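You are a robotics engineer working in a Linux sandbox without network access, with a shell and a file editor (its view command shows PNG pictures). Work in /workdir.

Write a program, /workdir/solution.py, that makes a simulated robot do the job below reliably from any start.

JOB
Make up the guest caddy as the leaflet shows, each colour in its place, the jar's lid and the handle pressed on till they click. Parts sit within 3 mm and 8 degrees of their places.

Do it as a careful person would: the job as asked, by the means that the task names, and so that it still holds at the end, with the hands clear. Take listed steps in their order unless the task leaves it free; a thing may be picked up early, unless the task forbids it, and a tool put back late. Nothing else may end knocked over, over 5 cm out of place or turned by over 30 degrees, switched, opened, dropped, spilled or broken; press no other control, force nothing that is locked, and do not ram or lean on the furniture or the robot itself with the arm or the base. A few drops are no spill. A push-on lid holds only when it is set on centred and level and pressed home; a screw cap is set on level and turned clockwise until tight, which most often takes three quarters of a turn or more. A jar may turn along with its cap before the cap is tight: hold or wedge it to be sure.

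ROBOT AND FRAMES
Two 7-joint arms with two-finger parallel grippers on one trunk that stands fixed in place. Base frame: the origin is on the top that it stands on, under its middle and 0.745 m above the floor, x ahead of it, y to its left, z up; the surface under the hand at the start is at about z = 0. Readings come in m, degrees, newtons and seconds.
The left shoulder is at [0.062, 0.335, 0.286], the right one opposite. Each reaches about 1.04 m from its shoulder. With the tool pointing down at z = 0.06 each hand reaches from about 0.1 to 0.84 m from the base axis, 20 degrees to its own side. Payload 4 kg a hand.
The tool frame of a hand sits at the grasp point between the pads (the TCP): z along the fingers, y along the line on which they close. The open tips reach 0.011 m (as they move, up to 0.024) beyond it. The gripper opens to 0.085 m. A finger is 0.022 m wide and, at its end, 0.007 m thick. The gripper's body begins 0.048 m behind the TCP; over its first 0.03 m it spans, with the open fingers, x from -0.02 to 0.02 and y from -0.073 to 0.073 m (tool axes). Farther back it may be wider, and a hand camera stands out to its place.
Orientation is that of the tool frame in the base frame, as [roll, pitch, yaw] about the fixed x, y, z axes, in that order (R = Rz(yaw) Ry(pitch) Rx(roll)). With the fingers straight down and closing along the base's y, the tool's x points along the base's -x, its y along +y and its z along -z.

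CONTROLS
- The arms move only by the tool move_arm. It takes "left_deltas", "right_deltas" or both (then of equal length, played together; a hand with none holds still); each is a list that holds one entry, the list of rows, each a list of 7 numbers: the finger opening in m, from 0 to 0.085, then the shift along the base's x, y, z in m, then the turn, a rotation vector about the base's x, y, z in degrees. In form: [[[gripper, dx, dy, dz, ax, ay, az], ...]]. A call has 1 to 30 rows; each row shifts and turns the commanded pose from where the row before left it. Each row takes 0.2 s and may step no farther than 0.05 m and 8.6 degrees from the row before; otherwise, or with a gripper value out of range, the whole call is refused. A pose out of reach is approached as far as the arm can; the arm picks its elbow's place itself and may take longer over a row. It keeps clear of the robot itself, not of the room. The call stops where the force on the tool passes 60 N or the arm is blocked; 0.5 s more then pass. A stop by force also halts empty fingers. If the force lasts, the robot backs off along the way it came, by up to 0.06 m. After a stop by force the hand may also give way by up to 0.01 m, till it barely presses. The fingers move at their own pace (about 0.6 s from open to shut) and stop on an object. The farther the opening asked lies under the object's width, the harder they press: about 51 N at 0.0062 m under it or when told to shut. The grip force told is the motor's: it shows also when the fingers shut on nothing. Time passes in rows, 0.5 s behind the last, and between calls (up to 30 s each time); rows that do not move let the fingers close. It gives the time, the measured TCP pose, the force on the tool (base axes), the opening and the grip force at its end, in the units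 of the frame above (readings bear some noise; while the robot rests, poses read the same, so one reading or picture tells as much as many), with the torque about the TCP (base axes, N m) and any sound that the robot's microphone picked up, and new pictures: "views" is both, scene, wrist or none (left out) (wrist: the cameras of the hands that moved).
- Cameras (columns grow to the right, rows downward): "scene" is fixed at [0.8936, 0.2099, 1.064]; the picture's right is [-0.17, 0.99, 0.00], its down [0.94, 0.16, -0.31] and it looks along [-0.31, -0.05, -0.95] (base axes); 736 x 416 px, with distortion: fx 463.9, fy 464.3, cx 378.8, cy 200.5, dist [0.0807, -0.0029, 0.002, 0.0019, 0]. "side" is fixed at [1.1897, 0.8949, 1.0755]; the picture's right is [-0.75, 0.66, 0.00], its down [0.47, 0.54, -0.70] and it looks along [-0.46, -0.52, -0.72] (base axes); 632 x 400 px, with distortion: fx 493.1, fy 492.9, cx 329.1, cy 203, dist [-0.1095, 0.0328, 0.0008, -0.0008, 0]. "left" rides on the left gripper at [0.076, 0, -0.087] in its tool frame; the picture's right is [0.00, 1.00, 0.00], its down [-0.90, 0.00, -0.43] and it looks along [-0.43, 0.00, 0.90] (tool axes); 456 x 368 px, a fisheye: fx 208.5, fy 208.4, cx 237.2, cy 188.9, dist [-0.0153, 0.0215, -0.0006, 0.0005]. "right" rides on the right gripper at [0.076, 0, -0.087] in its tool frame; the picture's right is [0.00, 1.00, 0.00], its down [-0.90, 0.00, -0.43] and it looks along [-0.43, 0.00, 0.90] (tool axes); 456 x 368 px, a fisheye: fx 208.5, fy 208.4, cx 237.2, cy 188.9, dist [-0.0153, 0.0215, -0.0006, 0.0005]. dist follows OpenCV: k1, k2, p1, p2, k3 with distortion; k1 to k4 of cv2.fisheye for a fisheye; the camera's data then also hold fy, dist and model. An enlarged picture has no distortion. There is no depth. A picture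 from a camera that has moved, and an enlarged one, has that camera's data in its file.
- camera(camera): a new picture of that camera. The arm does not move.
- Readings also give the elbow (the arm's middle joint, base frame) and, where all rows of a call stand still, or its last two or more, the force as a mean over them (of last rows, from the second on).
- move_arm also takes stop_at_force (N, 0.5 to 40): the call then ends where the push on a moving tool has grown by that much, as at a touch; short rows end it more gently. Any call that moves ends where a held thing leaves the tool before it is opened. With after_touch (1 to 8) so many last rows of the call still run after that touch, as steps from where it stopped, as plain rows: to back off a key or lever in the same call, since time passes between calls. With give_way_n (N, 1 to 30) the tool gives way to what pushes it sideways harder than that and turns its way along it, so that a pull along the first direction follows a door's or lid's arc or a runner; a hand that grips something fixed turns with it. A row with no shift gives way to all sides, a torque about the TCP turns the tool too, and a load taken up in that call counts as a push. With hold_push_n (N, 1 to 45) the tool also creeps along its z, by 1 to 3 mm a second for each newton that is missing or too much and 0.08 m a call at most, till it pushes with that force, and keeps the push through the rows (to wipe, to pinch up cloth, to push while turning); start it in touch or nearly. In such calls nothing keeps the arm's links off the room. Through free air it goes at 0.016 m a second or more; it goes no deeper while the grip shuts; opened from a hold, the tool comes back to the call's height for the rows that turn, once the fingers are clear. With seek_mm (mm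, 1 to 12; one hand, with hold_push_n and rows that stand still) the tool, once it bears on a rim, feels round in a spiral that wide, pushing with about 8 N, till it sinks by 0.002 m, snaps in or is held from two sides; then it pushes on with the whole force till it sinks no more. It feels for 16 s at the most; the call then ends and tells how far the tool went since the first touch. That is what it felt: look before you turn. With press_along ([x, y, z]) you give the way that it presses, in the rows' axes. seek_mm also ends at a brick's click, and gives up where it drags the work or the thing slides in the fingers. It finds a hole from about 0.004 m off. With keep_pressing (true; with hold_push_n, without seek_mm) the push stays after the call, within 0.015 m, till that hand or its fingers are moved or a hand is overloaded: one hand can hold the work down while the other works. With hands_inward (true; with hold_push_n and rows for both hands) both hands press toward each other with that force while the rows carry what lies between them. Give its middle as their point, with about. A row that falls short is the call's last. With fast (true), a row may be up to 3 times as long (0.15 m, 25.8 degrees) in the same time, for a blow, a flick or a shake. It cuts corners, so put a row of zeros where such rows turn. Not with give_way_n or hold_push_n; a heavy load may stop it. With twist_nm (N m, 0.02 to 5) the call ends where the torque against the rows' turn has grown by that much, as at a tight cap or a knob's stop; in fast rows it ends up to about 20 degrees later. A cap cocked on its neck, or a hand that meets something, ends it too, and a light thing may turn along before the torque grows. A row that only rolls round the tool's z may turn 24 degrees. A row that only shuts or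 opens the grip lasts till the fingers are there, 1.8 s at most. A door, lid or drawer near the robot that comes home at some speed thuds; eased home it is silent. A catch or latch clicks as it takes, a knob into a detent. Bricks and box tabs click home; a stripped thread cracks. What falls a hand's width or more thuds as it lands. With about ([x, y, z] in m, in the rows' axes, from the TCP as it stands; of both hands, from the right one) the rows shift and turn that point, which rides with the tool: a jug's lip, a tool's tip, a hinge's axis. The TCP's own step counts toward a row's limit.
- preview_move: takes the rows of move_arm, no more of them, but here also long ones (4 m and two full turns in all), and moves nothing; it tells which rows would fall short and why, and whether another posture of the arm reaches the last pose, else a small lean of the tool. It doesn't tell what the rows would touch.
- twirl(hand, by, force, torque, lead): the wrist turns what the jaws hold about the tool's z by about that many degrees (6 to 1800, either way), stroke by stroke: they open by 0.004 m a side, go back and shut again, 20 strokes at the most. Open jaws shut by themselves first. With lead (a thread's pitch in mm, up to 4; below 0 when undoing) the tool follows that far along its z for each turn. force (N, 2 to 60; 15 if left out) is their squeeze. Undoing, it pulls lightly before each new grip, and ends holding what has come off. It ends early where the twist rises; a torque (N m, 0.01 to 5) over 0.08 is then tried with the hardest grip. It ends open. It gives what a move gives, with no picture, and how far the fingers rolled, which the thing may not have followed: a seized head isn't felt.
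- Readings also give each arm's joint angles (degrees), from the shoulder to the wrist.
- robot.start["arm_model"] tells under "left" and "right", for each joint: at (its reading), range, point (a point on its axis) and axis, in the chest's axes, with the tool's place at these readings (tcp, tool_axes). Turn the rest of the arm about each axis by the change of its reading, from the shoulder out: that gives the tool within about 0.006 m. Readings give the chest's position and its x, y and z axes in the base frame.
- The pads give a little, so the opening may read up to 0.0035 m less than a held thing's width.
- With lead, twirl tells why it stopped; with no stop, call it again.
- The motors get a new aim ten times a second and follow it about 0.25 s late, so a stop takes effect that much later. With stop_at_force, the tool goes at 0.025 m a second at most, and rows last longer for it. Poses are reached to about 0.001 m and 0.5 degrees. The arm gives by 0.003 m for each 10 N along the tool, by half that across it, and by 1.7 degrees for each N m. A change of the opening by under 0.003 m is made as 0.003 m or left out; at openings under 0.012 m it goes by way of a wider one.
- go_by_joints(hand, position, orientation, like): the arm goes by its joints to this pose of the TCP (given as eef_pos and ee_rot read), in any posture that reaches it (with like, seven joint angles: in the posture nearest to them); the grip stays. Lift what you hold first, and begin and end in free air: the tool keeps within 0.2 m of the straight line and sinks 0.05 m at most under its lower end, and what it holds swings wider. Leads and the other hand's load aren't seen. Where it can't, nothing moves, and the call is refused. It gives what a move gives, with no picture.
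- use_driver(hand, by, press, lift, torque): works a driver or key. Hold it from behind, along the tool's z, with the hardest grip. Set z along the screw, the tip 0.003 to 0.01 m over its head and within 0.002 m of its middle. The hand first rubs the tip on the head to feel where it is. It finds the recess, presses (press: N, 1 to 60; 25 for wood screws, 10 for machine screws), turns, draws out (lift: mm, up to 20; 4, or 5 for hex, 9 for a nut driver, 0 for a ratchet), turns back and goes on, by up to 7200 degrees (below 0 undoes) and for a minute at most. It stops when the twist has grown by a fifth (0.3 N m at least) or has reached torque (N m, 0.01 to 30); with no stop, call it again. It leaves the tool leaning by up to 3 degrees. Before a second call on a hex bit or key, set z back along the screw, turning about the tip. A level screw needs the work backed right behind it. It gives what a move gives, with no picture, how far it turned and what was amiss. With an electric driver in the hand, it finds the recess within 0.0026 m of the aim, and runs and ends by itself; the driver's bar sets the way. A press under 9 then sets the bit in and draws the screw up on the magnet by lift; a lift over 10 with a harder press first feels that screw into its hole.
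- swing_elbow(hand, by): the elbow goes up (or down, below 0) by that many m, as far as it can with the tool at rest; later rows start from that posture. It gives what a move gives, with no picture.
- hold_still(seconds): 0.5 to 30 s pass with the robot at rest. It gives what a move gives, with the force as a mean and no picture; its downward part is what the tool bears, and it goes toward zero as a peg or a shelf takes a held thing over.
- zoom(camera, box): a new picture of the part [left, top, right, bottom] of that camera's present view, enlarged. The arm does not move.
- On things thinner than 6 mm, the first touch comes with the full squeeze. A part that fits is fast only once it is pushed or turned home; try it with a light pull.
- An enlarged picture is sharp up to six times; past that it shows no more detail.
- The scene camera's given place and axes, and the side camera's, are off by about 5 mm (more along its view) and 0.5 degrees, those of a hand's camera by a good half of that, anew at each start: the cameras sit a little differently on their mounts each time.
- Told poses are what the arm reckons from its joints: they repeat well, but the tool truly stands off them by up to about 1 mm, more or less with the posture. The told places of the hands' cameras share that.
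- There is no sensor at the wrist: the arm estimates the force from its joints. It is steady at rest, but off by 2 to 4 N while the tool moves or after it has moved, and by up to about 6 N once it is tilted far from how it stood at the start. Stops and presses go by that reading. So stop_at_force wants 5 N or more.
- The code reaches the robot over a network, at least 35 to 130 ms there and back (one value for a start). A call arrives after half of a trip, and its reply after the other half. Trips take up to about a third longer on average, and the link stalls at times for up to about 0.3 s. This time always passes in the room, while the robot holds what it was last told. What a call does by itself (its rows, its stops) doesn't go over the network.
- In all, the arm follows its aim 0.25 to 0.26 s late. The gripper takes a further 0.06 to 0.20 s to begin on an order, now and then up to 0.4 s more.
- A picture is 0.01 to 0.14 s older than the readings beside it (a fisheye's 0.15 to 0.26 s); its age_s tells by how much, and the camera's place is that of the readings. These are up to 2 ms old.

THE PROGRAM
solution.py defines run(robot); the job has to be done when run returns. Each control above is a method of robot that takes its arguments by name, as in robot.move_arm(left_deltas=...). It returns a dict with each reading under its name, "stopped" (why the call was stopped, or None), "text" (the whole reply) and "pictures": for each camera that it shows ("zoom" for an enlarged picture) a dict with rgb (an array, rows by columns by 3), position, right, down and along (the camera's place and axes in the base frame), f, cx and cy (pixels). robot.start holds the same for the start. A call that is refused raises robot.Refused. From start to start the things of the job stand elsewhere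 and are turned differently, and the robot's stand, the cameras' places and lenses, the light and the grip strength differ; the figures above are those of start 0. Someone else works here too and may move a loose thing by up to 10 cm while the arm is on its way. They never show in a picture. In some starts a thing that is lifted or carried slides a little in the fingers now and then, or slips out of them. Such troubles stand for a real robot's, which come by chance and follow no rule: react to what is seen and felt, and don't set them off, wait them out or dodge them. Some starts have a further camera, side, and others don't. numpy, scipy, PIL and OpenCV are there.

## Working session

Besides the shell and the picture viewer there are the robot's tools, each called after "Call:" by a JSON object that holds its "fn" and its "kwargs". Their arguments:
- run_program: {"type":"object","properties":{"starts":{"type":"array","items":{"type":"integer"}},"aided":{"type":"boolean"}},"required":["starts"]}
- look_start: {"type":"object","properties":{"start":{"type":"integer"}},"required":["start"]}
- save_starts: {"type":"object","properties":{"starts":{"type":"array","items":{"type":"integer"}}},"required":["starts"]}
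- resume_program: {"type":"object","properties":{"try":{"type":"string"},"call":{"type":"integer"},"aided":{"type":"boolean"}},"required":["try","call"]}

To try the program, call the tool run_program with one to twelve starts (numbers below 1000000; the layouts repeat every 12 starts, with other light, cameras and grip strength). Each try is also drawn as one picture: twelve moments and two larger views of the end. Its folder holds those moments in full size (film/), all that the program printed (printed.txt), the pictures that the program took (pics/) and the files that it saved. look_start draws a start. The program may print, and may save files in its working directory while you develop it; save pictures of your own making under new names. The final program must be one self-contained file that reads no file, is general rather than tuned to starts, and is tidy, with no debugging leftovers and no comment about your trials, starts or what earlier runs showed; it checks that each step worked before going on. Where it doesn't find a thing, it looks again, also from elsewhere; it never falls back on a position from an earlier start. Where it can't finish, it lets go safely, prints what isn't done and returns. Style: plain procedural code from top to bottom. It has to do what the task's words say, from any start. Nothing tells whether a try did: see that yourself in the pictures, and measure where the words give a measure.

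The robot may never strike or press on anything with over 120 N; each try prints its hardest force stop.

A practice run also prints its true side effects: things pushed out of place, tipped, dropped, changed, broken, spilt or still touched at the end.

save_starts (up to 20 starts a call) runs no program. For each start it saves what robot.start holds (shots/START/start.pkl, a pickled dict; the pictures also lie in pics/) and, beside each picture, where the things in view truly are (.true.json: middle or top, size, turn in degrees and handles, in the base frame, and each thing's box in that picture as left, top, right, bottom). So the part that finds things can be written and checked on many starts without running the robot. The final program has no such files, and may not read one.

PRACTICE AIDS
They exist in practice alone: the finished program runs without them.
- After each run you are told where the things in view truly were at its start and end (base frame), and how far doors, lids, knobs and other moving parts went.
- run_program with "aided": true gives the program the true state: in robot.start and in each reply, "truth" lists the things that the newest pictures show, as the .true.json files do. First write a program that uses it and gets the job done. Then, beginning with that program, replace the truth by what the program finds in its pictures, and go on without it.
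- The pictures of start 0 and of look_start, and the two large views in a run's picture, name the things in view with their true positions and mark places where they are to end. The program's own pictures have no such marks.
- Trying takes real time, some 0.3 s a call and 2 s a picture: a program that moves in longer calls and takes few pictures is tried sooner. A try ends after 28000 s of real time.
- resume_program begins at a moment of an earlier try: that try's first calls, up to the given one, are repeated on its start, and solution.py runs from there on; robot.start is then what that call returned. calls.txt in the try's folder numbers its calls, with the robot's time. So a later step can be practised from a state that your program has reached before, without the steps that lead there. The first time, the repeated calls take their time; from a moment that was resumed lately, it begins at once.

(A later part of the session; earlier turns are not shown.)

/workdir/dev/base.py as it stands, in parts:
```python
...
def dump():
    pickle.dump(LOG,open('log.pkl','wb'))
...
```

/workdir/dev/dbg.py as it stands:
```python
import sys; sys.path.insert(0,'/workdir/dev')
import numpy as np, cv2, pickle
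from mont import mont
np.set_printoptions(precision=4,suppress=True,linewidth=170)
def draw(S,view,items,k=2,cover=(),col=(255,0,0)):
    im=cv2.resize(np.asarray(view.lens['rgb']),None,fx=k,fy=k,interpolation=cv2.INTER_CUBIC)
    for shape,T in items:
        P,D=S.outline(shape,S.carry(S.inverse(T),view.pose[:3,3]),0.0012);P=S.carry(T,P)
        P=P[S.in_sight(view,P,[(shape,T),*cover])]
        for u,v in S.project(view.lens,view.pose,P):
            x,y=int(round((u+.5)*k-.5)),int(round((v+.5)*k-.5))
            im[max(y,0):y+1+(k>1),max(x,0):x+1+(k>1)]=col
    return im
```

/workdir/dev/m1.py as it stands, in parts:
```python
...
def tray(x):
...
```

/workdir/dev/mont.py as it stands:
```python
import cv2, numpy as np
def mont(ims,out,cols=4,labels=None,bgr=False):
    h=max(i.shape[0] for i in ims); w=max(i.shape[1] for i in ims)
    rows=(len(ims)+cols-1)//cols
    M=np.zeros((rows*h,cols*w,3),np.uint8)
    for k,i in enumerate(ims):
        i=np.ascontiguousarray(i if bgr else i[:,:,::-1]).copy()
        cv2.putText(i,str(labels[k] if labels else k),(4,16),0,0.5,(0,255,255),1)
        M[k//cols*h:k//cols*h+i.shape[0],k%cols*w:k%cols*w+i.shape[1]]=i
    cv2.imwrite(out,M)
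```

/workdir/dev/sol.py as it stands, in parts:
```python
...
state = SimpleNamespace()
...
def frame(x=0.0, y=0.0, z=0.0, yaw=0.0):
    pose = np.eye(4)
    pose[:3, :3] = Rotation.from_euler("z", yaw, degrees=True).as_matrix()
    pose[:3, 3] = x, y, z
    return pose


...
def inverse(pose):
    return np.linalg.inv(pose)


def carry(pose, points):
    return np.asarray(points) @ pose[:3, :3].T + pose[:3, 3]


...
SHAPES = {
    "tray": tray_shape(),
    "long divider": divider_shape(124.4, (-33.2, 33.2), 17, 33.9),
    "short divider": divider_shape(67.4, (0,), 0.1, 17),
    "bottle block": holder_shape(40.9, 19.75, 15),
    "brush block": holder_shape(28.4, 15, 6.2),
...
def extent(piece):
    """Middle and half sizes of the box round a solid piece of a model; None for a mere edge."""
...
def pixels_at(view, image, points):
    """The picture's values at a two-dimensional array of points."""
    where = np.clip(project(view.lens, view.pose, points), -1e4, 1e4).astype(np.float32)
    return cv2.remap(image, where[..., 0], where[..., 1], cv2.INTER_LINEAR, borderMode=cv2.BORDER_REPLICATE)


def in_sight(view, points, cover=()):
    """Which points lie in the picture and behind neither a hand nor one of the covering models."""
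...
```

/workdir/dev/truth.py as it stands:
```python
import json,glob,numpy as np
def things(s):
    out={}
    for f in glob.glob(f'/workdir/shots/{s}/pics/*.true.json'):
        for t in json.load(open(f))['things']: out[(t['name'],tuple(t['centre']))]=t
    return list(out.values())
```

Call:
{"fn": "run_program", "kwargs": {"starts": [1,2,3,4,5,6,7,8,9,11]}}

```text
start 1: the program ran to its end; ended at 93 s after 54 calls; force stops 0; side effects: none; picture: runs/009_start1/film.png
truly, at the start (base frame, m): long divider middle [0.668, 0.21, 0.029], turned 90.0 degrees; short divider middle [0.605, -0.045, 0.029], turned 90.0 degrees; short divider middle [0.605, 0.465, 0.029], turned 90.0 degrees; bottle block middle [0.528, 0.003, 0.034], turned 28.0 degrees; bottle block middle [0.437, 0.415, 0.034], turned 90.0 degrees; toothbrush block middle [0.521, -0.177, 0.034], turned 138.0 degrees; soap dish middle [0.625, -0.183, 0.034], turned -145.0 degrees; lavender soap middle [0.668, -0.016, 0.023], turned 37.0 degrees; travel shampoo bottle middle [0.652, -0.09, 0.054], turned 173.0 degrees; travel conditioner bottle middle [0.438, 0.595, 0.054], turned 166.0 degrees; travel body wash bottle middle [0.45, -0.119, 0.054], turned 58.0 degrees; travel lotion bottle middle [0.567, -0.076, 0.054], turned -40.0 degrees; travel toothbrush middle [0.428, 0.554, 0.076], turned 90.0 degrees; travel toothbrush middle [0.478, 0.602, 0.076], turned 90.0 degrees; bath cap carton middle [0.437, 0.502, 0.047], turned 90.0 degrees; nail kit carton middle [0.522, 0.406, 0.047], turned 90.0 degrees
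truly, at the end (base frame, m): long divider middle [0.668, 0.21, 0.029], turned 90.0 degrees; short divider middle [0.605, -0.045, 0.029], turned 90.0 degrees; short divider middle [0.605, 0.465, 0.029], turned 90.0 degrees; bottle block middle [0.528, 0.003, 0.034], turned 28.0 degrees; bottle block middle [0.437, 0.415, 0.034], turned 90.0 degrees; toothbrush block middle [0.521, -0.177, 0.034], turned 138.0 degrees; soap dish middle [0.625, -0.183, 0.034], turned -145.0 degrees; lavender soap middle [0.668, -0.016, 0.023], turned 37.0 degrees; travel shampoo bottle middle [0.652, -0.09, 0.054], turned 173.0 degrees; travel conditioner bottle middle [0.438, 0.595, 0.054], turned 166.0 degrees; travel body wash bottle middle [0.45, -0.119, 0.054], turned 58.0 degrees; travel lotion bottle middle [0.567, -0.076, 0.054], turned -40.0 degrees; travel toothbrush middle [0.428, 0.554, 0.076], turned 90.0 degrees; travel toothbrush middle [0.478, 0.602, 0.076], turned 90.0 degrees; bath cap carton middle [0.437, 0.502, 0.047], turned 90.0 degrees; nail kit carton middle [0.522, 0.406, 0.047], turned 90.0 degrees
tray 0.4984834 0.9466666666666667 [534.06 220.7    8.91] -0.016998242347164034
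rms 0.19997469376456894 4
left True [ 0.37  0.47 -3.71] [-0.02  0.02  0.25] [545.   210.53  12.  ] -0.22537957515414084
rms 0.34448367280040093 4
right True [-0.86  1.92  4.14] [-0.16 -0.22  0.03] [545.26 209.53  12.  ] -0.01123146255509042

start 2: the program ran to its end; ended at 102 s after 55 calls; force stops 0; side effects: none; picture: runs/009_start2/film.png
truly, at the start (base frame, m): long divider middle [0.55, -0.041, 0.029], turned 45.0 degrees; short divider middle [0.325, -0.177, 0.029], turned 45.0 degrees; short divider middle [0.686, 0.184, 0.029], turned 45.0 degrees; bottle block middle [0.242, -0.023, 0.034], turned 45.0 degrees; bottle block middle [0.572, 0.325, 0.034], turned 59.0 degrees; toothbrush block middle [0.171, -0.093, 0.034], turned 45.0 degrees; soap dish middle [0.295, -0.09, 0.034], turned 45.0 degrees; lavender soap middle [0.356, -0.235, 0.023], turned 93.0 degrees; travel shampoo bottle middle [0.316, -0.298, 0.054], turned 28.0 degrees; travel conditioner bottle middle [0.771, 0.259, 0.054], turned -121.0 degrees; travel body wash bottle middle [0.188, -0.163, 0.054], turned 76.0 degrees; travel lotion bottle middle [0.267, -0.177, 0.054], turned -179.0 degrees; travel toothbrush middle [0.624, 0.372, 0.076], turned 45.0 degrees; travel toothbrush middle [0.693, 0.371, 0.076], turned 45.0 degrees; bath cap carton middle [0.784, 0.175, 0.047], turned -132.0 degrees; nail kit carton middle [0.585, 0.201, 0.047], turned 45.0 degrees
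truly, at the end (base frame, m): long divider middle [0.55, -0.041, 0.029], turned 45.0 degrees; short divider middle [0.325, -0.177, 0.029], turned 45.0 degrees; short divider middle [0.686, 0.184, 0.029], turned 45.0 degrees; bottle block middle [0.242, -0.023, 0.034], turned 45.0 degrees; bottle block middle [0.572, 0.325, 0.034], turned 59.0 degrees; toothbrush block middle [0.171, -0.093, 0.034], turned 45.0 degrees; soap dish middle [0.295, -0.09, 0.034], turned 45.0 degrees; lavender soap middle [0.356, -0.235, 0.023], turned 93.0 degrees; travel shampoo bottle middle [0.316, -0.298, 0.054], turned 28.0 degrees; travel conditioner bottle middle [0.771, 0.259, 0.054], turned -121.0 degrees; travel body wash bottle middle [0.188, -0.163, 0.054], turned 76.0 degrees; travel lotion bottle middle [0.267, -0.177, 0.054], turned -179.0 degrees; travel toothbrush middle [0.624, 0.372, 0.076], turned 45.0 degrees; travel toothbrush middle [0.693, 0.371, 0.076], turned 45.0 degrees; bath cap carton middle [0.784, 0.175, 0.047], turned -132.0 degrees; nail kit carton middle [0.585, 0.201, 0.047], turned 45.0 degrees
tray 0.5170234 0.9542857142857143 [458.76  45.93   5.93] -45.36716418807622
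rms 0.2692748719616975 4
left True [-1.01  0.26 -2.71] [-0.1  -0.14  0.46] [462.47  43.78  12.  ] -45.03273032120503
rms 0.21368064316544644 4
right True [-0.19 -0.47 -2.19] [-0.16 -0.08  0.23] [463.52  45.89  12.  ] -45.00566969876845

start 3: the program ran to its end; ended at 92 s after 54 calls; force stops 0; side effects: none; picture: runs/009_start3/film.png
truly, at the start (base frame, m): long divider middle [0.668, 0.21, 0.029], turned 90.0 degrees; short divider middle [0.605, -0.045, 0.029], turned 90.0 degrees; short divider middle [0.605, 0.465, 0.029], turned 90.0 degrees; bottle block middle [0.437, 0.005, 0.034], turned 90.0 degrees; bottle block middle [0.437, 0.415, 0.034], turned 90.0 degrees; toothbrush block middle [0.437, -0.095, 0.034], turned 90.0 degrees; soap dish middle [0.539, -0.016, 0.034], turned 1.0 degrees; lavender soap middle [0.667, -0.11, 0.023], turned 110.0 degrees; travel shampoo bottle middle [0.547, -0.142, 0.054], turned -136.0 degrees; travel conditioner bottle middle [0.595, 0.607, 0.054], turned -160.0 degrees; travel body wash bottle middle [0.461, -0.181, 0.054], turned 178.0 degrees; travel lotion bottle middle [0.617, -0.183, 0.054], turned 138.0 degrees; travel toothbrush middle [0.428, 0.554, 0.076], turned 90.0 degrees; travel toothbrush middle [0.478, 0.602, 0.076], turned 90.0 degrees; bath cap carton middle [0.437, 0.502, 0.047], turned 90.0 degrees; nail kit carton middle [0.658, 0.401, 0.047], turned -69.0 degrees
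truly, at the end (base frame, m): long divider middle [0.668, 0.21, 0.029], turned 90.0 degrees; short divider middle [0.605, -0.045, 0.029], turned 90.0 degrees; short divider middle [0.605, 0.465, 0.029], turned 90.0 degrees; bottle block middle [0.437, 0.005, 0.034], turned 90.0 degrees; bottle block middle [0.437, 0.415, 0.034], turned 90.0 degrees; toothbrush block middle [0.437, -0.095, 0.034], turned 90.0 degrees; soap dish middle [0.539, -0.016, 0.034], turned 1.0 degrees; lavender soap middle [0.667, -0.11, 0.023], turned 110.0 degrees; travel shampoo bottle middle [0.547, -0.142, 0.054], turned -136.0 degrees; travel conditioner bottle middle [0.595, 0.607, 0.054], turned -160.0 degrees; travel body wash bottle middle [0.461, -0.181, 0.054], turned 178.0 degrees; travel lotion bottle middle [0.617, -0.183, 0.054], turned 138.0 degrees; travel toothbrush middle [0.428, 0.554, 0.076], turned 90.0 degrees; travel toothbrush middle [0.478, 0.602, 0.076], turned 90.0 degrees; bath cap carton middle [0.437, 0.502, 0.047], turned 90.0 degrees; nail kit carton middle [0.658, 0.401, 0.047], turned -69.0 degrees
tray 0.52976745 0.9524714828897338 [538.79 201.38  -0.62] -0.3434889971191111
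rms 0.2535575988049308 4
left True [ 0.52 -3.04  1.87] [ 0.05 -0.09 -0.07] [544.8 210.2  12. ] 0.09365122228846678
rms 0.19906827810967168 4
right True [ 1.31 -1.78  0.38] [-0.23  0.1  -0.15] [546.16 209.79  12.  ] -0.00987721203091285

start 4: the program ran to its end; ended at 90 s after 54 calls; force stops 0; side effects: none; picture: runs/009_start4/film.png
truly, at the start (base frame, m): long divider middle [0.668, 0.21, 0.029], turned 90.0 degrees; short divider middle [0.605, -0.045, 0.029], turned 90.0 degrees; short divider middle [0.605, 0.465, 0.029], turned 90.0 degrees; bottle block middle [0.437, 0.005, 0.034], turned 90.0 degrees; bottle block middle [0.437, 0.415, 0.034], turned 90.0 degrees; toothbrush block middle [0.537, -0.102, 0.034], turned -94.0 degrees; soap dish middle [0.522, -0.005, 0.034], turned 90.0 degrees; lavender soap middle [0.676, -0.089, 0.023], turned -129.0 degrees; travel shampoo bottle middle [0.673, -0.013, 0.054], turned 43.0 degrees; travel conditioner bottle middle [0.548, 0.567, 0.054], turned -172.0 degrees; travel body wash bottle middle [0.595, -0.17, 0.054], turned 135.0 degrees; travel lotion bottle middle [0.472, -0.165, 0.054], turned 118.0 degrees; travel toothbrush middle [0.428, 0.554, 0.076], turned 90.0 degrees; travel toothbrush middle [0.478, 0.602, 0.076], turned 90.0 degrees; bath cap carton middle [0.437, 0.502, 0.047], turned 90.0 degrees; nail kit carton middle [0.65, 0.439, 0.047], turned 6.0 degrees
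truly, at the end (base frame, m): long divider middle [0.668, 0.21, 0.029], turned 90.0 degrees; short divider middle [0.605, -0.045, 0.029], turned 90.0 degrees; short divider middle [0.605, 0.465, 0.029], turned 90.0 degrees; bottle block middle [0.437, 0.005, 0.034], turned 90.0 degrees; bottle block middle [0.437, 0.415, 0.034], turned 90.0 degrees; toothbrush block middle [0.537, -0.102, 0.034], turned -94.0 degrees; soap dish middle [0.522, -0.005, 0.034], turned 90.0 degrees; lavender soap middle [0.676, -0.089, 0.023], turned -129.0 degrees; travel shampoo bottle middle [0.673, -0.013, 0.054], turned 43.0 degrees; travel conditioner bottle middle [0.548, 0.567, 0.054], turned -172.0 degrees; travel body wash bottle middle [0.595, -0.17, 0.054], turned 135.0 degrees; travel lotion bottle middle [0.472, -0.165, 0.054], turned 118.0 degrees; travel toothbrush middle [0.428, 0.554, 0.076], turned 90.0 degrees; travel toothbrush middle [0.478, 0.602, 0.076], turned 90.0 degrees; bath cap carton middle [0.437, 0.502, 0.047], turned 90.0 degrees; nail kit carton middle [0.65, 0.439, 0.047], turned 6.0 degrees
tray 0.5178745 0.9233576642335767 [552.32 206.68   7.58] -0.4898131646343303
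rms 0.20482792614535056 4
left True [-0.05 -0.78 -0.97] [-0.12 -0.05 -0.2 ] [544.32 209.71  12.  ] 0.01900227518307731
rms 0.4411198040862787 4
right True [-0.6   1.96 -0.37] [-0.1  -0.34  0.17] [545.35 210.88  12.  ] -0.14675845083274267

start 5: the program ran to its end; ended at 94 s after 55 calls; force stops 0; side effects: none; picture: runs/009_start5/film.png
truly, at the start (base frame, m): long divider middle [0.585, -0.076, 0.029], turned 45.0 degrees; short divider middle [0.361, -0.212, 0.029], turned 45.0 degrees; short divider middle [0.721, 0.148, 0.029], turned 45.0 degrees; bottle block middle [0.277, -0.058, 0.034], turned 45.0 degrees; bottle block middle [0.567, 0.232, 0.034], turned 45.0 degrees; toothbrush block middle [0.206, -0.129, 0.034], turned 45.0 degrees; soap dish middle [0.33, -0.125, 0.034], turned 45.0 degrees; lavender soap middle [0.4, -0.29, 0.023], turned -113.0 degrees; travel shampoo bottle middle [0.272, -0.254, 0.054], turned -49.0 degrees; travel conditioner bottle middle [0.702, 0.289, 0.054], turned 145.0 degrees; travel body wash bottle middle [0.195, -0.201, 0.054], turned -110.0 degrees; travel lotion bottle middle [0.329, -0.322, 0.054], turned 169.0 degrees; travel toothbrush middle [0.659, 0.337, 0.076], turned 45.0 degrees; travel toothbrush middle [0.728, 0.335, 0.076], turned 45.0 degrees; bath cap carton middle [0.629, 0.293, 0.047], turned 45.0 degrees; nail kit carton middle [0.621, 0.165, 0.047], turned 45.0 degrees
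truly, at the end (base frame, m): long divider middle [0.585, -0.076, 0.029], turned 45.0 degrees; short divider middle [0.361, -0.212, 0.029], turned 45.0 degrees; short divider middle [0.721, 0.148, 0.029], turned 45.0 degrees; bottle block middle [0.277, -0.058, 0.034], turned 45.0 degrees; bottle block middle [0.567, 0.232, 0.034], turned 45.0 degrees; toothbrush block middle [0.206, -0.129, 0.034], turned 45.0 degrees; soap dish middle [0.33, -0.125, 0.034], turned 45.0 degrees; lavender soap middle [0.4, -0.29, 0.023], turned -113.0 degrees; travel shampoo bottle middle [0.272, -0.254, 0.054], turned -49.0 degrees; travel conditioner bottle middle [0.702, 0.289, 0.054], turned 145.0 degrees; travel body wash bottle middle [0.195, -0.201, 0.054], turned -110.0 degrees; travel lotion bottle middle [0.329, -0.322, 0.054], turned 169.0 degrees; travel toothbrush middle [0.659, 0.337, 0.076], turned 45.0 degrees; travel toothbrush middle [0.728, 0.335, 0.076], turned 45.0 degrees; bath cap carton middle [0.629, 0.293, 0.047], turned 45.0 degrees; nail kit carton middle [0.621, 0.165, 0.047], turned 45.0 degrees
tray 0.5458906 0.9597069597069597 [503.64   4.37  12.09] -45.21958488590132
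rms 0.13217824988153828 4
left True [ 0.17 -1.75 -0.83] [-0.05 -0.07 -0.06] [498.92  10.61  12.  ] -45.490974423529856
rms 0.24945906144128954 4
right True [-2.93 -2.94  0.52] [ 0.03 -0.19  0.06] [498.38  10.89  12.  ] -45.006118952347826

start 6: the program ran to its end; ended at 96 s after 54 calls; force stops 0; side effects: none; picture: runs/009_start6/film.png
truly, at the start (base frame, m): long divider middle [0.55, -0.041, 0.029], turned 45.0 degrees; short divider middle [0.325, -0.177, 0.029], turned 45.0 degrees; short divider middle [0.686, 0.184, 0.029], turned 45.0 degrees; bottle block middle [0.242, -0.023, 0.034], turned 45.0 degrees; bottle block middle [0.532, 0.267, 0.034], turned 45.0 degrees; toothbrush block middle [0.171, -0.093, 0.034], turned 45.0 degrees; soap dish middle [0.295, -0.09, 0.034], turned 45.0 degrees; lavender soap middle [0.378, -0.209, 0.023], turned 45.0 degrees; travel shampoo bottle middle [0.161, -0.168, 0.054], turned 1.0 degrees; travel conditioner bottle middle [0.73, 0.327, 0.054], turned -147.0 degrees; travel body wash bottle middle [0.318, -0.236, 0.054], turned 119.0 degrees; travel lotion bottle middle [0.231, -0.127, 0.054], turned 11.0 degrees; travel toothbrush middle [0.624, 0.372, 0.076], turned 45.0 degrees; travel toothbrush middle [0.693, 0.371, 0.076], turned 45.0 degrees; bath cap carton middle [0.593, 0.329, 0.047], turned 45.0 degrees; nail kit carton middle [0.694, 0.12, 0.047], turned -46.0 degrees
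truly, at the end (base frame, m): long divider middle [0.55, -0.041, 0.029], turned 45.0 degrees; short divider middle [0.325, -0.177, 0.029], turned 45.0 degrees; short divider middle [0.686, 0.184, 0.029], turned 45.0 degrees; bottle block middle [0.242, -0.023, 0.034], turned 45.0 degrees; bottle block middle [0.532, 0.267, 0.034], turned 45.0 degrees; toothbrush block middle [0.171, -0.093, 0.034], turned 45.0 degrees; soap dish middle [0.295, -0.09, 0.034], turned 45.0 degrees; lavender soap middle [0.378, -0.209, 0.023], turned 45.0 degrees; travel shampoo bottle middle [0.161, -0.168, 0.054], turned 1.0 degrees; travel conditioner bottle middle [0.73, 0.327, 0.054], turned -147.0 degrees; travel body wash bottle middle [0.318, -0.236, 0.054], turned 119.0 degrees; travel lotion bottle middle [0.231, -0.127, 0.054], turned 11.0 degrees; travel toothbrush middle [0.624, 0.372, 0.076], turned 45.0 degrees; travel toothbrush middle [0.693, 0.371, 0.076], turned 45.0 degrees; bath cap carton middle [0.593, 0.329, 0.047], turned 45.0 degrees; nail kit carton middle [0.694, 0.12, 0.047], turned -46.0 degrees
tray 0.48554388 0.9752851711026616 [472.89  47.46  -1.15] -44.68256655531338
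rms 0.29112444898911494 4
left True [-1.86 -4.13  2.29] [-0.   -0.11 -0.12] [463.76  46.72  12.  ] -44.86229957641843
rms 0.3175971055067594 4
right True [-1.12 -1.6   4.34] [-0.21 -0.18 -0.11] [462.33  45.91  12.  ] -44.84293385630986

start 7: the program ran to its end; ended at 92 s after 54 calls; force stops 0; side effects: none; picture: runs/009_start7/film.png
truly, at the start (base frame, m): long divider middle [0.668, 0.21, 0.029], turned 90.0 degrees; short divider middle [0.605, -0.045, 0.029], turned 90.0 degrees; short divider middle [0.605, 0.465, 0.029], turned 90.0 degrees; bottle block middle [0.437, 0.005, 0.034], turned 90.0 degrees; bottle block middle [0.437, 0.415, 0.034], turned 90.0 degrees; toothbrush block middle [0.602, -0.171, 0.034], turned -110.0 degrees; soap dish middle [0.522, -0.005, 0.034], turned 90.0 degrees; lavender soap middle [0.66, -0.083, 0.023], turned 73.0 degrees; travel shampoo bottle middle [0.52, -0.185, 0.054], turned 163.0 degrees; travel conditioner bottle middle [0.555, 0.579, 0.054], turned 122.0 degrees; travel body wash bottle middle [0.479, -0.119, 0.054], turned 125.0 degrees; travel lotion bottle middle [0.525, -0.095, 0.054], turned 90.0 degrees; travel toothbrush middle [0.428, 0.554, 0.076], turned 90.0 degrees; travel toothbrush middle [0.478, 0.602, 0.076], turned 90.0 degrees; bath cap carton middle [0.516, 0.402, 0.047], turned 130.0 degrees; nail kit carton middle [0.671, 0.527, 0.047], turned -114.0 degrees
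truly, at the end (base frame, m): long divider middle [0.668, 0.21, 0.029], turned 90.0 degrees; short divider middle [0.605, -0.045, 0.029], turned 90.0 degrees; short divider middle [0.605, 0.465, 0.029], turned 90.0 degrees; bottle block middle [0.437, 0.005, 0.034], turned 90.0 degrees; bottle block middle [0.437, 0.415, 0.034], turned 90.0 degrees; toothbrush block middle [0.602, -0.171, 0.034], turned -110.0 degrees; soap dish middle [0.522, -0.005, 0.034], turned 90.0 degrees; lavender soap middle [0.66, -0.083, 0.023], turned 73.0 degrees; travel shampoo bottle middle [0.52, -0.185, 0.054], turned 163.0 degrees; travel conditioner bottle middle [0.555, 0.579, 0.054], turned 122.0 degrees; travel body wash bottle middle [0.479, -0.119, 0.054], turned 125.0 degrees; travel lotion bottle middle [0.525, -0.095, 0.054], turned 90.0 degrees; travel toothbrush middle [0.428, 0.554, 0.076], turned 90.0 degrees; travel toothbrush middle [0.478, 0.602, 0.076], turned 90.0 degrees; bath cap carton middle [0.516, 0.402, 0.047], turned 130.0 degrees; nail kit carton middle [0.671, 0.527, 0.047], turned -114.0 degrees
tray 0.5109409 0.9541984732824428 [548.96 211.93   5.54] 0.0021726654269472755
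rms 0.2060233449104807 4
left True [-0.59 -1.38 -0.84] [-0.07  0.11 -0.12] [545.12 208.71  12.  ] 0.020402514081966718
rms 0.4002408250874722 4
right True [ 1.8  -0.6   5.77] [-0.01 -0.18 -0.05] [545.83 210.02  12.  ] -0.12234637088304375

start 8: the program ran to its end; ended at 91 s after 54 calls; force stops 0; side effects: none; picture: runs/009_start8/film.png
truly, at the start (base frame, m): long divider middle [0.668, 0.21, 0.029], turned 90.0 degrees; short divider middle [0.605, -0.045, 0.029], turned 90.0 degrees; short divider middle [0.605, 0.465, 0.029], turned 90.0 degrees; bottle block middle [0.437, 0.005, 0.034], turned 90.0 degrees; bottle block middle [0.437, 0.415, 0.034], turned 90.0 degrees; toothbrush block middle [0.457, -0.091, 0.034], turned -88.0 degrees; soap dish middle [0.522, -0.005, 0.034], turned 90.0 degrees; lavender soap middle [0.528, -0.18, 0.023], turned 149.0 degrees; travel shampoo bottle middle [0.687, -0.146, 0.054], turned -48.0 degrees; travel conditioner bottle middle [0.566, 0.595, 0.054], turned -85.0 degrees; travel body wash bottle middle [0.408, -0.153, 0.054], turned 125.0 degrees; travel lotion bottle middle [0.652, -0.095, 0.054], turned 178.0 degrees; travel toothbrush middle [0.428, 0.554, 0.076], turned 90.0 degrees; travel toothbrush middle [0.478, 0.602, 0.076], turned 90.0 degrees; bath cap carton middle [0.437, 0.502, 0.047], turned 90.0 degrees; nail kit carton middle [0.56, 0.429, 0.047], turned -179.0 degrees
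truly, at the end (base frame, m): long divider middle [0.668, 0.21, 0.029], turned 90.0 degrees; short divider middle [0.605, -0.045, 0.029], turned 90.0 degrees; short divider middle [0.605, 0.465, 0.029], turned 90.0 degrees; bottle block middle [0.437, 0.005, 0.034], turned 90.0 degrees; bottle block middle [0.437, 0.415, 0.034], turned 90.0 degrees; toothbrush block middle [0.457, -0.091, 0.034], turned -88.0 degrees; soap dish middle [0.522, -0.005, 0.034], turned 90.0 degrees; lavender soap middle [0.528, -0.18, 0.023], turned 149.0 degrees; travel shampoo bottle middle [0.687, -0.146, 0.054], turned -48.0 degrees; travel conditioner bottle middle [0.566, 0.595, 0.054], turned -85.0 degrees; travel body wash bottle middle [0.408, -0.153, 0.054], turned 125.0 degrees; travel lotion bottle middle [0.652, -0.095, 0.054], turned 178.0 degrees; travel toothbrush middle [0.428, 0.554, 0.076], turned 90.0 degrees; travel toothbrush middle [0.478, 0.602, 0.076], turned 90.0 degrees; bath cap carton middle [0.437, 0.502, 0.047], turned 90.0 degrees; nail kit carton middle [0.56, 0.429, 0.047], turned -179.0 degrees
tray 0.5105165 0.9714285714285714 [558.13 210.16   5.62] 0.08679688845157209
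rms 0.2585081461506915 4
left True [-2.19  1.68  3.59] [-0.15 -0.18 -0.13] [545.34 209.26  12.  ] 0.0429929764502681
rms 0.35182677865093354 4
right True [ 0.43 -0.26  4.39] [-0.27 -0.11 -0.09] [543.43 210.19  12.  ] -0.04397735965802003

start 9: the program ran to its end; ended at 96 s after 55 calls; force stops 0; side effects: none; picture: runs/009_start9/film.png
truly, at the start (base frame, m): long divider middle [0.668, 0.21, 0.029], turned 90.0 degrees; short divider middle [0.605, -0.045, 0.029], turned 90.0 degrees; short divider middle [0.605, 0.465, 0.029], turned 90.0 degrees; bottle block middle [0.437, 0.005, 0.034], turned 90.0 degrees; bottle block middle [0.437, 0.415, 0.034], turned 90.0 degrees; toothbrush block middle [0.46, -0.09, 0.034], turned -1.0 degrees; soap dish middle [0.522, -0.005, 0.034], turned 90.0 degrees; lavender soap middle [0.67, -0.085, 0.023], turned -88.0 degrees; travel shampoo bottle middle [0.513, -0.171, 0.054], turned 9.0 degrees; travel conditioner bottle middle [0.619, 0.601, 0.054], turned -84.0 degrees; travel body wash bottle middle [0.362, -0.166, 0.014], turned -88.0 degrees; travel lotion bottle middle [0.613, -0.147, 0.054], turned -30.0 degrees; travel toothbrush middle [0.428, 0.554, 0.076], turned 90.0 degrees; travel toothbrush middle [0.478, 0.602, 0.076], turned 90.0 degrees; bath cap carton middle [0.65, 0.538, 0.047], turned 171.0 degrees; nail kit carton middle [0.665, 0.388, 0.047], turned 92.0 degrees
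truly, at the end (base frame, m): long divider middle [0.668, 0.21, 0.029], turned 90.0 degrees; short divider middle [0.605, -0.045, 0.029], turned 90.0 degrees; short divider middle [0.605, 0.465, 0.029], turned 90.0 degrees; bottle block middle [0.437, 0.005, 0.034], turned 90.0 degrees; bottle block middle [0.437, 0.415, 0.034], turned 90.0 degrees; toothbrush block middle [0.46, -0.09, 0.034], turned -1.0 degrees; soap dish middle [0.522, -0.005, 0.034], turned 90.0 degrees; lavender soap middle [0.67, -0.085, 0.023], turned -88.0 degrees; travel shampoo bottle middle [0.513, -0.171, 0.054], turned 9.0 degrees; travel conditioner bottle middle [0.619, 0.601, 0.054], turned -84.0 degrees; travel body wash bottle middle [0.362, -0.166, 0.014], turned -88.0 degrees; travel lotion bottle middle [0.613, -0.147, 0.054], turned -30.0 degrees; travel toothbrush middle [0.428, 0.554, 0.076], turned 90.0 degrees; travel toothbrush middle [0.478, 0.602, 0.076], turned 90.0 degrees; bath cap carton middle [0.65, 0.538, 0.047], turned 171.0 degrees; nail kit carton middle [0.665, 0.388, 0.047], turned 92.0 degrees
tray 0.56378865 0.9600760456273765 [538.32 211.87   9.71] 0.11312963690869741
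rms 0.19620517987879052 4
left True [-2.55 -0.26  1.43] [ 0.03  0.05 -0.11] [545.63 209.97  12.  ] 0.049439674966918735
rms 0.2602763933984098 4
right True [ 0.13 -3.49  1.63] [-0.    0.02  0.13] [544.84 210.9   12.  ] -0.051793257973677155

start 11: the program ran to its end; ended at 93 s after 54 calls; force stops 0; side effects: none; picture: runs/009_start11/film.png
truly, at the start (base frame, m): long divider middle [0.668, 0.21, 0.029], turned 90.0 degrees; short divider middle [0.605, -0.045, 0.029], turned 90.0 degrees; short divider middle [0.605, 0.465, 0.029], turned 90.0 degrees; bottle block middle [0.437, 0.005, 0.034], turned 90.0 degrees; bottle block middle [0.437, 0.415, 0.034], turned 90.0 degrees; toothbrush block middle [0.468, -0.095, 0.034], turned -133.0 degrees; soap dish middle [0.545, -0.011, 0.034], turned -4.0 degrees; lavender soap middle [0.657, -0.084, 0.023], turned 140.0 degrees; travel shampoo bottle middle [0.604, -0.174, 0.054], turned -52.0 degrees; travel conditioner bottle middle [0.557, 0.554, 0.054], turned -123.0 degrees; travel body wash bottle middle [0.416, -0.168, 0.054], turned 64.0 degrees; travel lotion bottle middle [0.511, -0.177, 0.054], turned -43.0 degrees; travel toothbrush middle [0.428, 0.554, 0.076], turned 90.0 degrees; travel toothbrush middle [0.478, 0.602, 0.076], turned 90.0 degrees; bath cap carton middle [0.437, 0.502, 0.047], turned 90.0 degrees; nail kit carton middle [0.522, 0.406, 0.047], turned 90.0 degrees
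truly, at the end (base frame, m): long divider middle [0.668, 0.21, 0.029], turned 90.0 degrees; short divider middle [0.605, -0.045, 0.029], turned 90.0 degrees; short divider middle [0.605, 0.465, 0.029], turned 90.0 degrees; bottle block middle [0.437, 0.005, 0.034], turned 90.0 degrees; bottle block middle [0.437, 0.415, 0.034], turned 90.0 degrees; toothbrush block middle [0.468, -0.095, 0.034], turned -133.0 degrees; soap dish middle [0.545, -0.011, 0.034], turned -4.0 degrees; lavender soap middle [0.657, -0.084, 0.023], turned 140.0 degrees; travel shampoo bottle middle [0.604, -0.174, 0.054], turned -52.0 degrees; travel conditioner bottle middle [0.557, 0.554, 0.054], turned -123.0 degrees; travel body wash bottle middle [0.416, -0.168, 0.054], turned 64.0 degrees; travel lotion bottle middle [0.511, -0.177, 0.054], turned -43.0 degrees; travel toothbrush middle [0.428, 0.554, 0.076], turned 90.0 degrees; travel toothbrush middle [0.478, 0.602, 0.076], turned 90.0 degrees; bath cap carton middle [0.437, 0.502, 0.047], turned 90.0 degrees; nail kit carton middle [0.522, 0.406, 0.047], turned 90.0 degrees
tray 0.5643789 0.9638095238095238 [540.42 225.99   1.2 ] -0.3780684170586924
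rms 1.4680923851908323 4
left True [2.11 1.06 5.1 ] [1.05 0.22 0.38] [545.35 211.65  12.  ] -0.3820773114179557
rms 0.2621735864082643 4
right True [ 1.57 -1.78 -5.78] [-0.04 -0.06  0.23] [546.38 210.02  12.  ] -0.1669821020003595
```

```bash
cd /workdir/dev; cat > sv.py <<'EOF'
from sol import *
import sol,pickle,glob,time
from dbg import *
from truth import things
def load(s):
    f=sorted(glob.glob(f'/workdir/runs/*_start{s}/survey.pkl'))[-1]
    V,T=pickle.load(open(f,'rb'))
    for v in V: v.soft=cv2.GaussianBlur(16*np.sqrt(np.asarray(v.lens['rgb'],np.float32)+8),(0,0),.8)
    state.tray=T
    return V
SS=[0,1,2,3,4,5,6,7,8,9,11]
EOF
python3 - <<'EOF'
from sv import *
ims=[]
for s in (1,2,5,9,11):
    V=load(s); ims+=[cv2.resize(V[i].lens['rgb'],(640,362),interpolation=cv2.INTER_AREA) for i in (5,7,-1)]
mont(ims,'a.png',3)
EOF
```

```text
(no output)
```

View /workdir/dev/a.png

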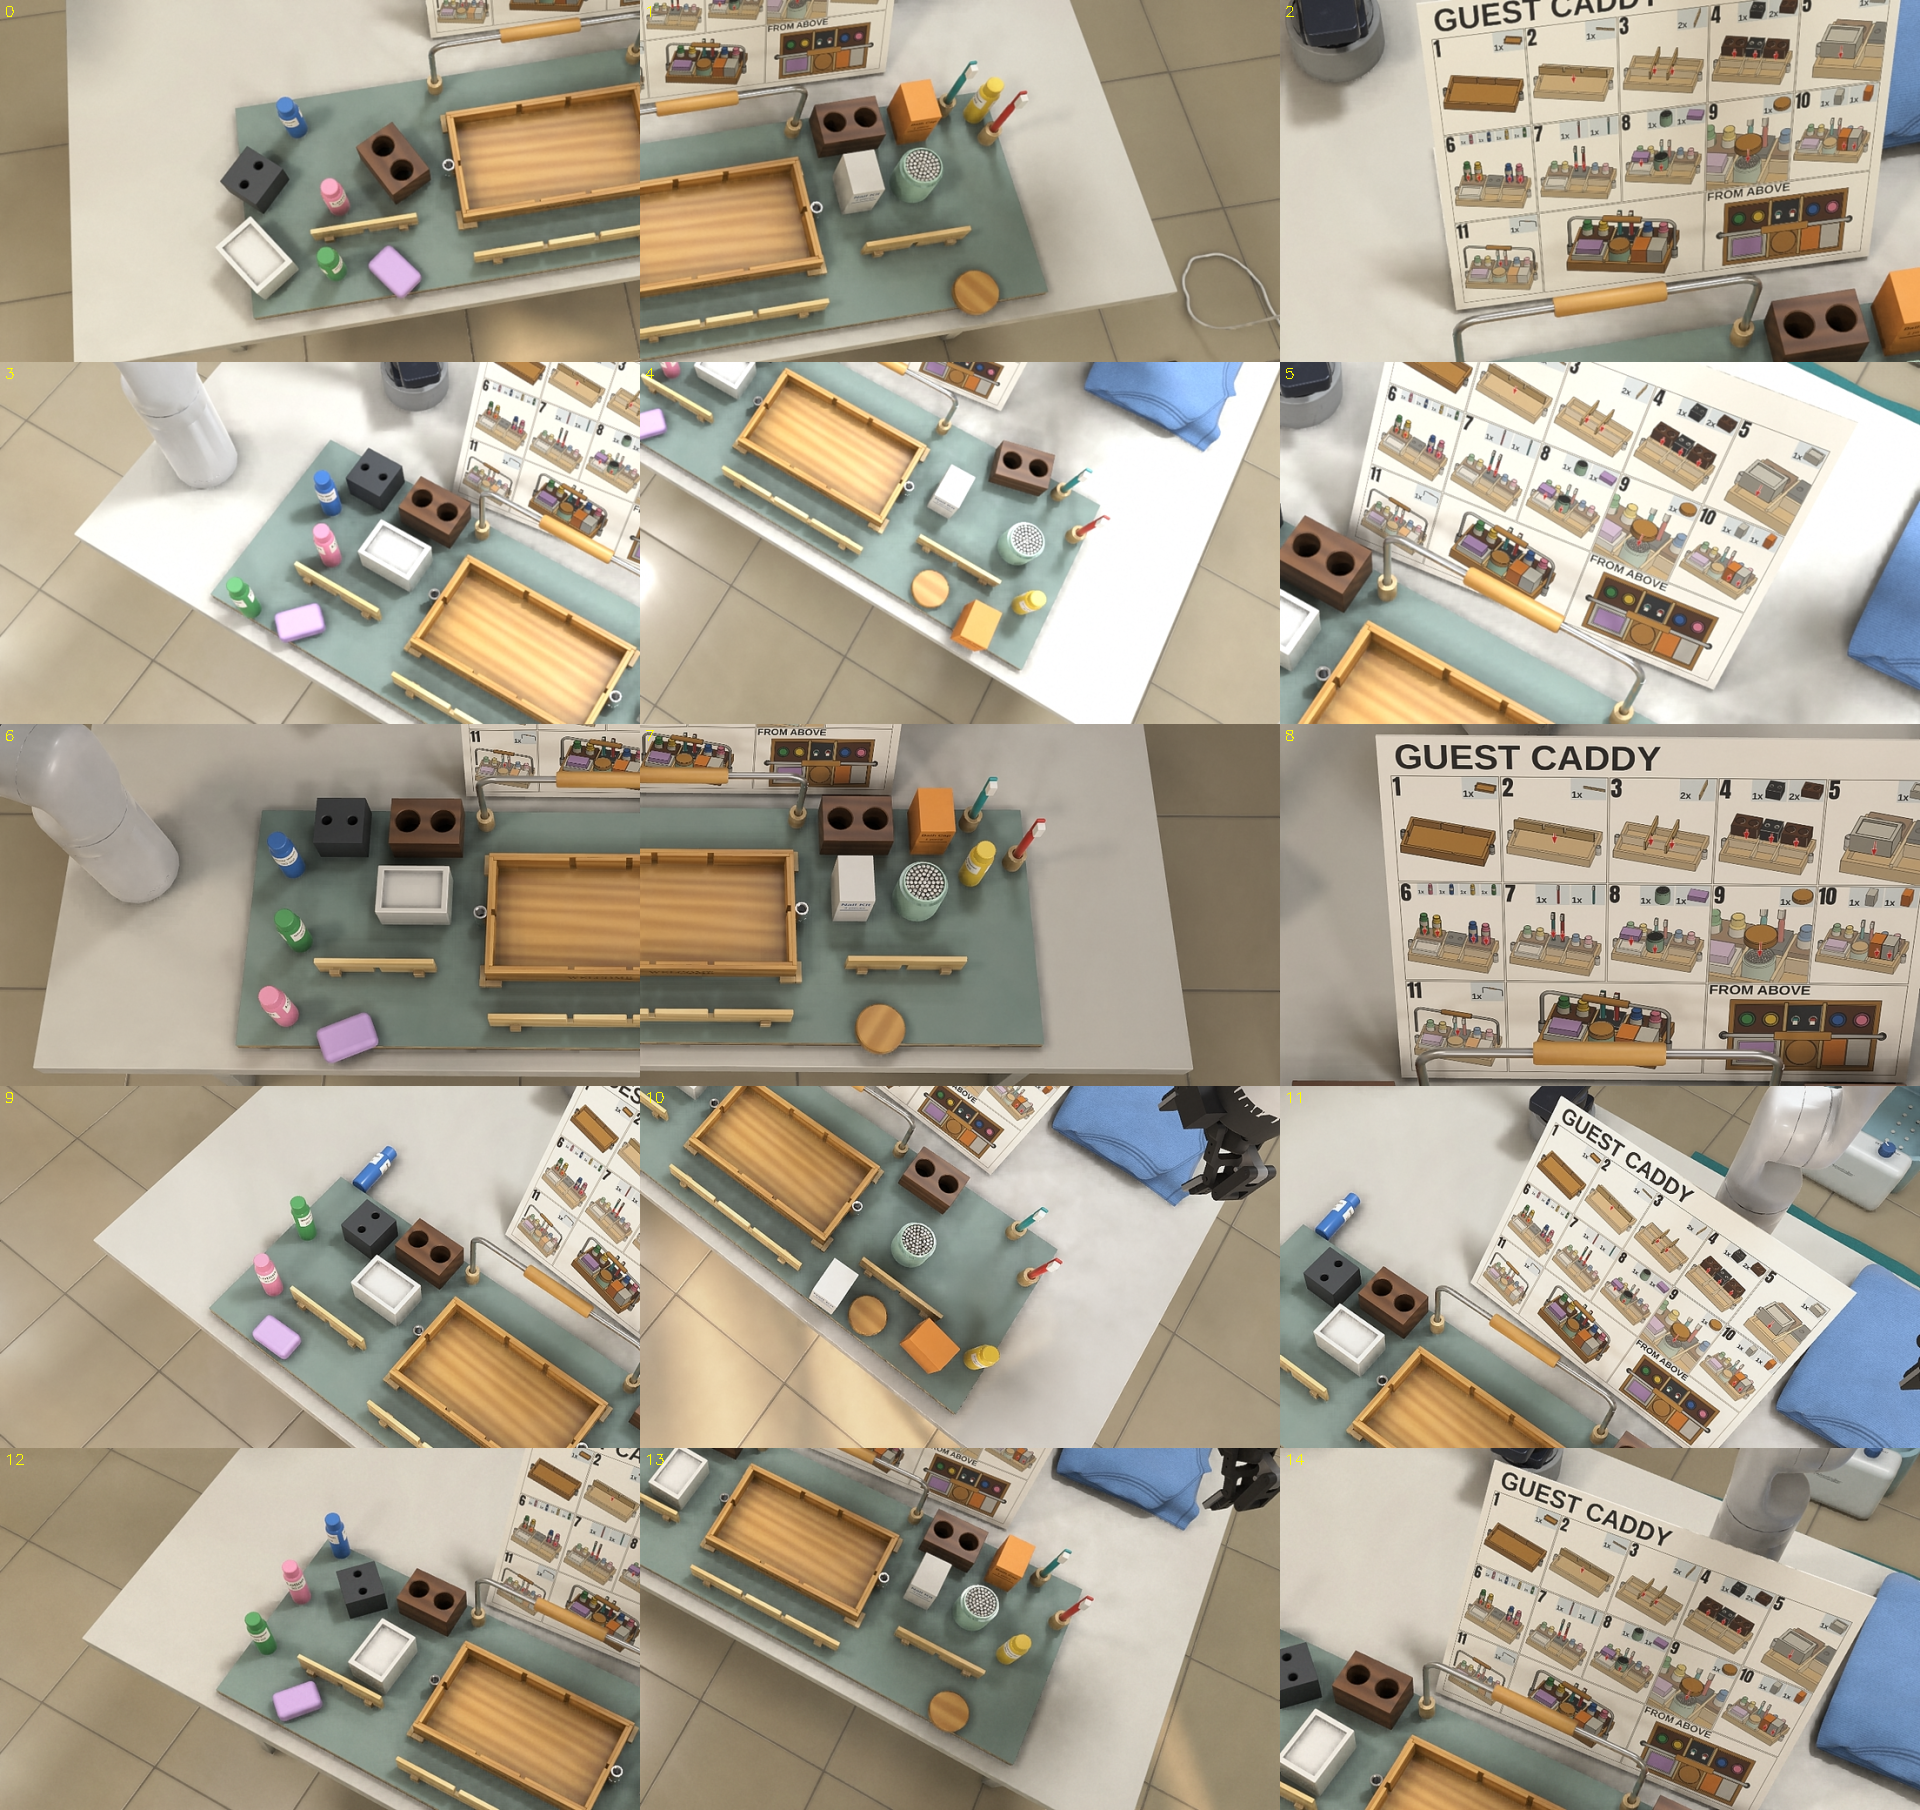

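```bash
cd /workdir/dev; cat >> sv.py <<'EOF'
NAME={'long divider':('long divider','pine'),'short divider':('short divider','pine'),'bottle block':('bottle block','brown'),'toothbrush block':('brush block','slate'),'soap dish':('dish','white'),'lavender soap':('soap','lavender'),'travel shampoo bottle':('bottle','green'),'travel conditioner bottle':('bottle','yellow'),'travel body wash bottle':('bottle','blue'),'travel lotion bottle':('bottle','pink'),'travel toothbrush':('brush','teal'),'bath cap carton':('carton','orange'),'nail kit carton':('carton','white')}
def truth(s):
    out=[]
    for t in things(s):
        k,c=NAME[t['name']]; P=frame(*t['centre'][:2],t['foot_top_z'][0],t['yaw']-90)
        if k=='brush' and carry(inverse(state.tray),P[:3,3])[1]>.37: c='red'
        out.append((k,c,P))
    return out
EOF
cat > t_col.py <<'EOF'
from sv import *
from collections import defaultdict
D=defaultdict(list)
def feat(c): c=np.log(c+6.); return np.stack([c[...,0]-c[...,1],c[...,2]-c[...,1],c.mean(-1)],-1)
rng=np.random.default_rng(0)
for s in SS:
    V=load(s); TT=truth(s)
    mp=carry(state.tray,[(x,y,0) for x in(-.095,-.085,.085,.095) for y in np.linspace(-.11,.11,12)])
    ref={}
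    for v in V:
        ok=in_sight(v,mp,[(SHAPES['tray'],state.tray)])
        if ok.sum()>15: ref.setdefault(v.camera,[]).append(np.median(pixels_at(v,v.lens['rgb'],mp[ok][None])[0],0))
    print(s,{c:[tuple(int(a) for a in x) for x in r[:3]] for c,r in ref.items() if c!='side'})
    for v in V:
        if v.camera not in ref: continue
        r=feat(np.median(ref[v.camera],0))
        items=[(k,c,P) for k,c,P in TT]+[('grip','bamboo',state.tray@frame(-.1235))]
        for k,c,P in items:
            pc=SHAPES['handle' if k=='grip' else k][0]; m,h=extent(pc)
            q=rng.uniform(-1,1,(200,3))*h*(.6 if pc[0]!='box' else .85)+m
            if k=='brush': q[:,2]=rng.uniform(.04,.095,200)
            q=carry(P,q); ok=in_sight(v,q,[(SHAPES[a],b) for a,_,b in TT if b is not P])
            if ok.sum()>100 and not(s==9 and c=='blue'): D[k+' '+c].append(feat(pixels_at(v,v.lens['rgb'],q[ok][None])[0].astype(float))-r)
for k,l in sorted(D.items()):
    med=np.array([np.median(a,0) for a in l]); A=np.vstack(l)
    print(f'{k:22s}',len(l),'med',np.median(A,0).round(2),'p10',np.percentile(A,10,0).round(2),'p90',np.percentile(A,90,0).round(2),'view-min',med.min(0).round(2),'max',med.max(0).round(2))
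pickle.dump(D,open('col.pkl','wb'))
EOF
python3 t_col.py
```

```text
0 {'left': [(124, 124, 110), (137, 137, 121)], 'right': [(109, 109, 96), (106, 107, 93)], 'scene': [(78, 83, 76), (91, 96, 89), (93, 97, 89)]}
1 {'left': [(89, 99, 89), (100, 112, 103)], 'right': [(100, 108, 98), (95, 102, 90)], 'scene': [(87, 94, 84), (107, 115, 102), (106, 115, 103)]}
2 {'left': [(99, 106, 96), (102, 107, 96)], 'right': [(135, 153, 132)], 'scene': [(117, 130, 123), (139, 153, 144), (135, 149, 141)]}
3 {'left': [(76, 84, 79), (77, 85, 79)], 'right': [(88, 97, 83), (91, 100, 85)], 'scene': [(96, 102, 89), (110, 111, 96), (109, 112, 95)]}
4 {'left': [(84, 87, 78), (84, 87, 78)], 'right': [(94, 98, 86), (95, 99, 86)], 'scene': [(74, 77, 68), (87, 91, 80), (87, 89, 79)]}
5 {'left': [(84, 92, 83), (81, 88, 79)], 'right': [(92, 101, 91)], 'scene': [(72, 76, 67), (87, 92, 81), (88, 93, 83)]}
6 {'left': [(103, 113, 102), (91, 98, 88)], 'right': [(99, 111, 95)], 'scene': [(88, 97, 87), (90, 101, 89), (101, 113, 102)]}
7 {'left': [(78, 82, 75), (80, 85, 77)], 'right': [(105, 111, 102), (93, 96, 87)], 'scene': [(84, 89, 79), (95, 100, 89), (96, 102, 91)]}
8 {'left': [(94, 96, 87), (102, 103, 92)], 'right': [(103, 105, 95), (101, 103, 93)], 'scene': [(76, 79, 70), (90, 91, 80), (89, 91, 79)]}
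9 {'left': [(94, 103, 96), (97, 105, 98)], 'right': [(100, 106, 97), (108, 116, 106)], 'scene': [(81, 89, 81), (99, 109, 100), (95, 103, 94)]}
11 {'left': [(104, 114, 105), (98, 107, 100)], 'right': [(85, 95, 88), (86, 95, 87)], 'scene': [(84, 91, 82), (95, 104, 95), (97, 105, 94)]}
bottle block brown     204 med [ 0.37 -0.17 -0.43] p10 [ 0.28 -0.33 -1.64] p90 [ 0.49 -0.05  0.1 ] view-min [ 0.26 -0.27 -0.99] max [ 0.42 -0.02  0.23]
bottle blue            88 med [-0.07  0.31  0.11] p10 [-0.39  0.03 -0.29] p90 [0.12 0.55 0.63] view-min [-0.37  0.03 -0.31] max [0.12 0.56 0.69]
bottle green           85 med [-0.28 -0.28  0.05] p10 [-0.49 -0.42 -0.29] p90 [0.11 0.04 0.65] view-min [-0.47 -0.42 -0.29] max [0.09 0.04 0.68]
bottle pink            91 med [0.43 0.18 0.4 ] p10 [0.12 0.02 0.14] p90 [0.59 0.28 0.67] view-min [0.15 0.04 0.07] max [0.6  0.29 0.71]
bottle yellow          81 med [ 0.21 -0.52  0.26] p10 [ 0.11 -0.93 -0.03] p90 [ 0.27 -0.01  0.57] view-min [ 0.09 -0.89 -0.  ] max [0.29 0.03 0.67]
brush block slate      102 med [ 0.06  0.1  -0.35] p10 [ 0.03  0.06 -1.03] p90 [ 0.09  0.15 -0.04] view-min [ 0.02  0.04 -1.04] max [0.1  0.18 0.15]
brush red              77 med [ 0.88 -0.06 -0.24] p10 [ 0.32 -0.13 -0.43] p90 [1.09 0.03 0.27] view-min [ 0.33 -0.13 -0.53] max [1.12 0.06 0.3 ]
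brush teal             82 med [-0.47  0.04 -0.16] p10 [-0.75 -0.01 -0.37] p90 [-0.    0.09  0.41] view-min [-0.77 -0.01 -0.54] max [0.11 0.12 0.85]
carton orange          89 med [ 0.5  -0.58  0.14] p10 [ 0.36 -0.74 -0.39] p90 [ 0.58 -0.44  0.49] view-min [ 0.17 -0.69 -0.39] max [ 0.59 -0.39  0.58]
carton white           91 med [0.1  0.05 0.62] p10 [ 0.06 -0.01  0.2 ] p90 [0.13 0.09 0.83] view-min [ 0.   -0.05  0.15] max [0.17 0.13 0.96]
dish white             111 med [0.09 0.05 0.74] p10 [0.06 0.01 0.34] p90 [0.11 0.1  0.9 ] view-min [ 0.02 -0.01  0.31] max [0.12 0.14 0.95]
grip bamboo            93 med [ 0.33 -0.41  0.32] p10 [ 0.29 -0.48  0.16] p90 [ 0.37 -0.33  0.45] view-min [ 0.23 -0.47  0.16] max [ 0.36 -0.27  0.45]
long divider pine      107 med [ 0.23 -0.25  0.32] p10 [ 0.14 -0.34 -0.06] p90 [ 0.28 -0.15  0.71] view-min [ 0.1  -0.33 -0.31] max [ 0.28 -0.12  0.71]
short divider pine     204 med [ 0.22 -0.24  0.37] p10 [ 0.12 -0.34 -0.04] p90 [ 0.27 -0.15  0.73] view-min [ 0.01 -0.35 -0.4 ] max [ 0.29 -0.1   0.84]
soap lavender          92 med [0.25 0.33 0.72] p10 [0.21 0.27 0.55] p90 [0.27 0.38 0.82] view-min [0.02 0.14 0.25] max [0.28 0.41 0.87]
```

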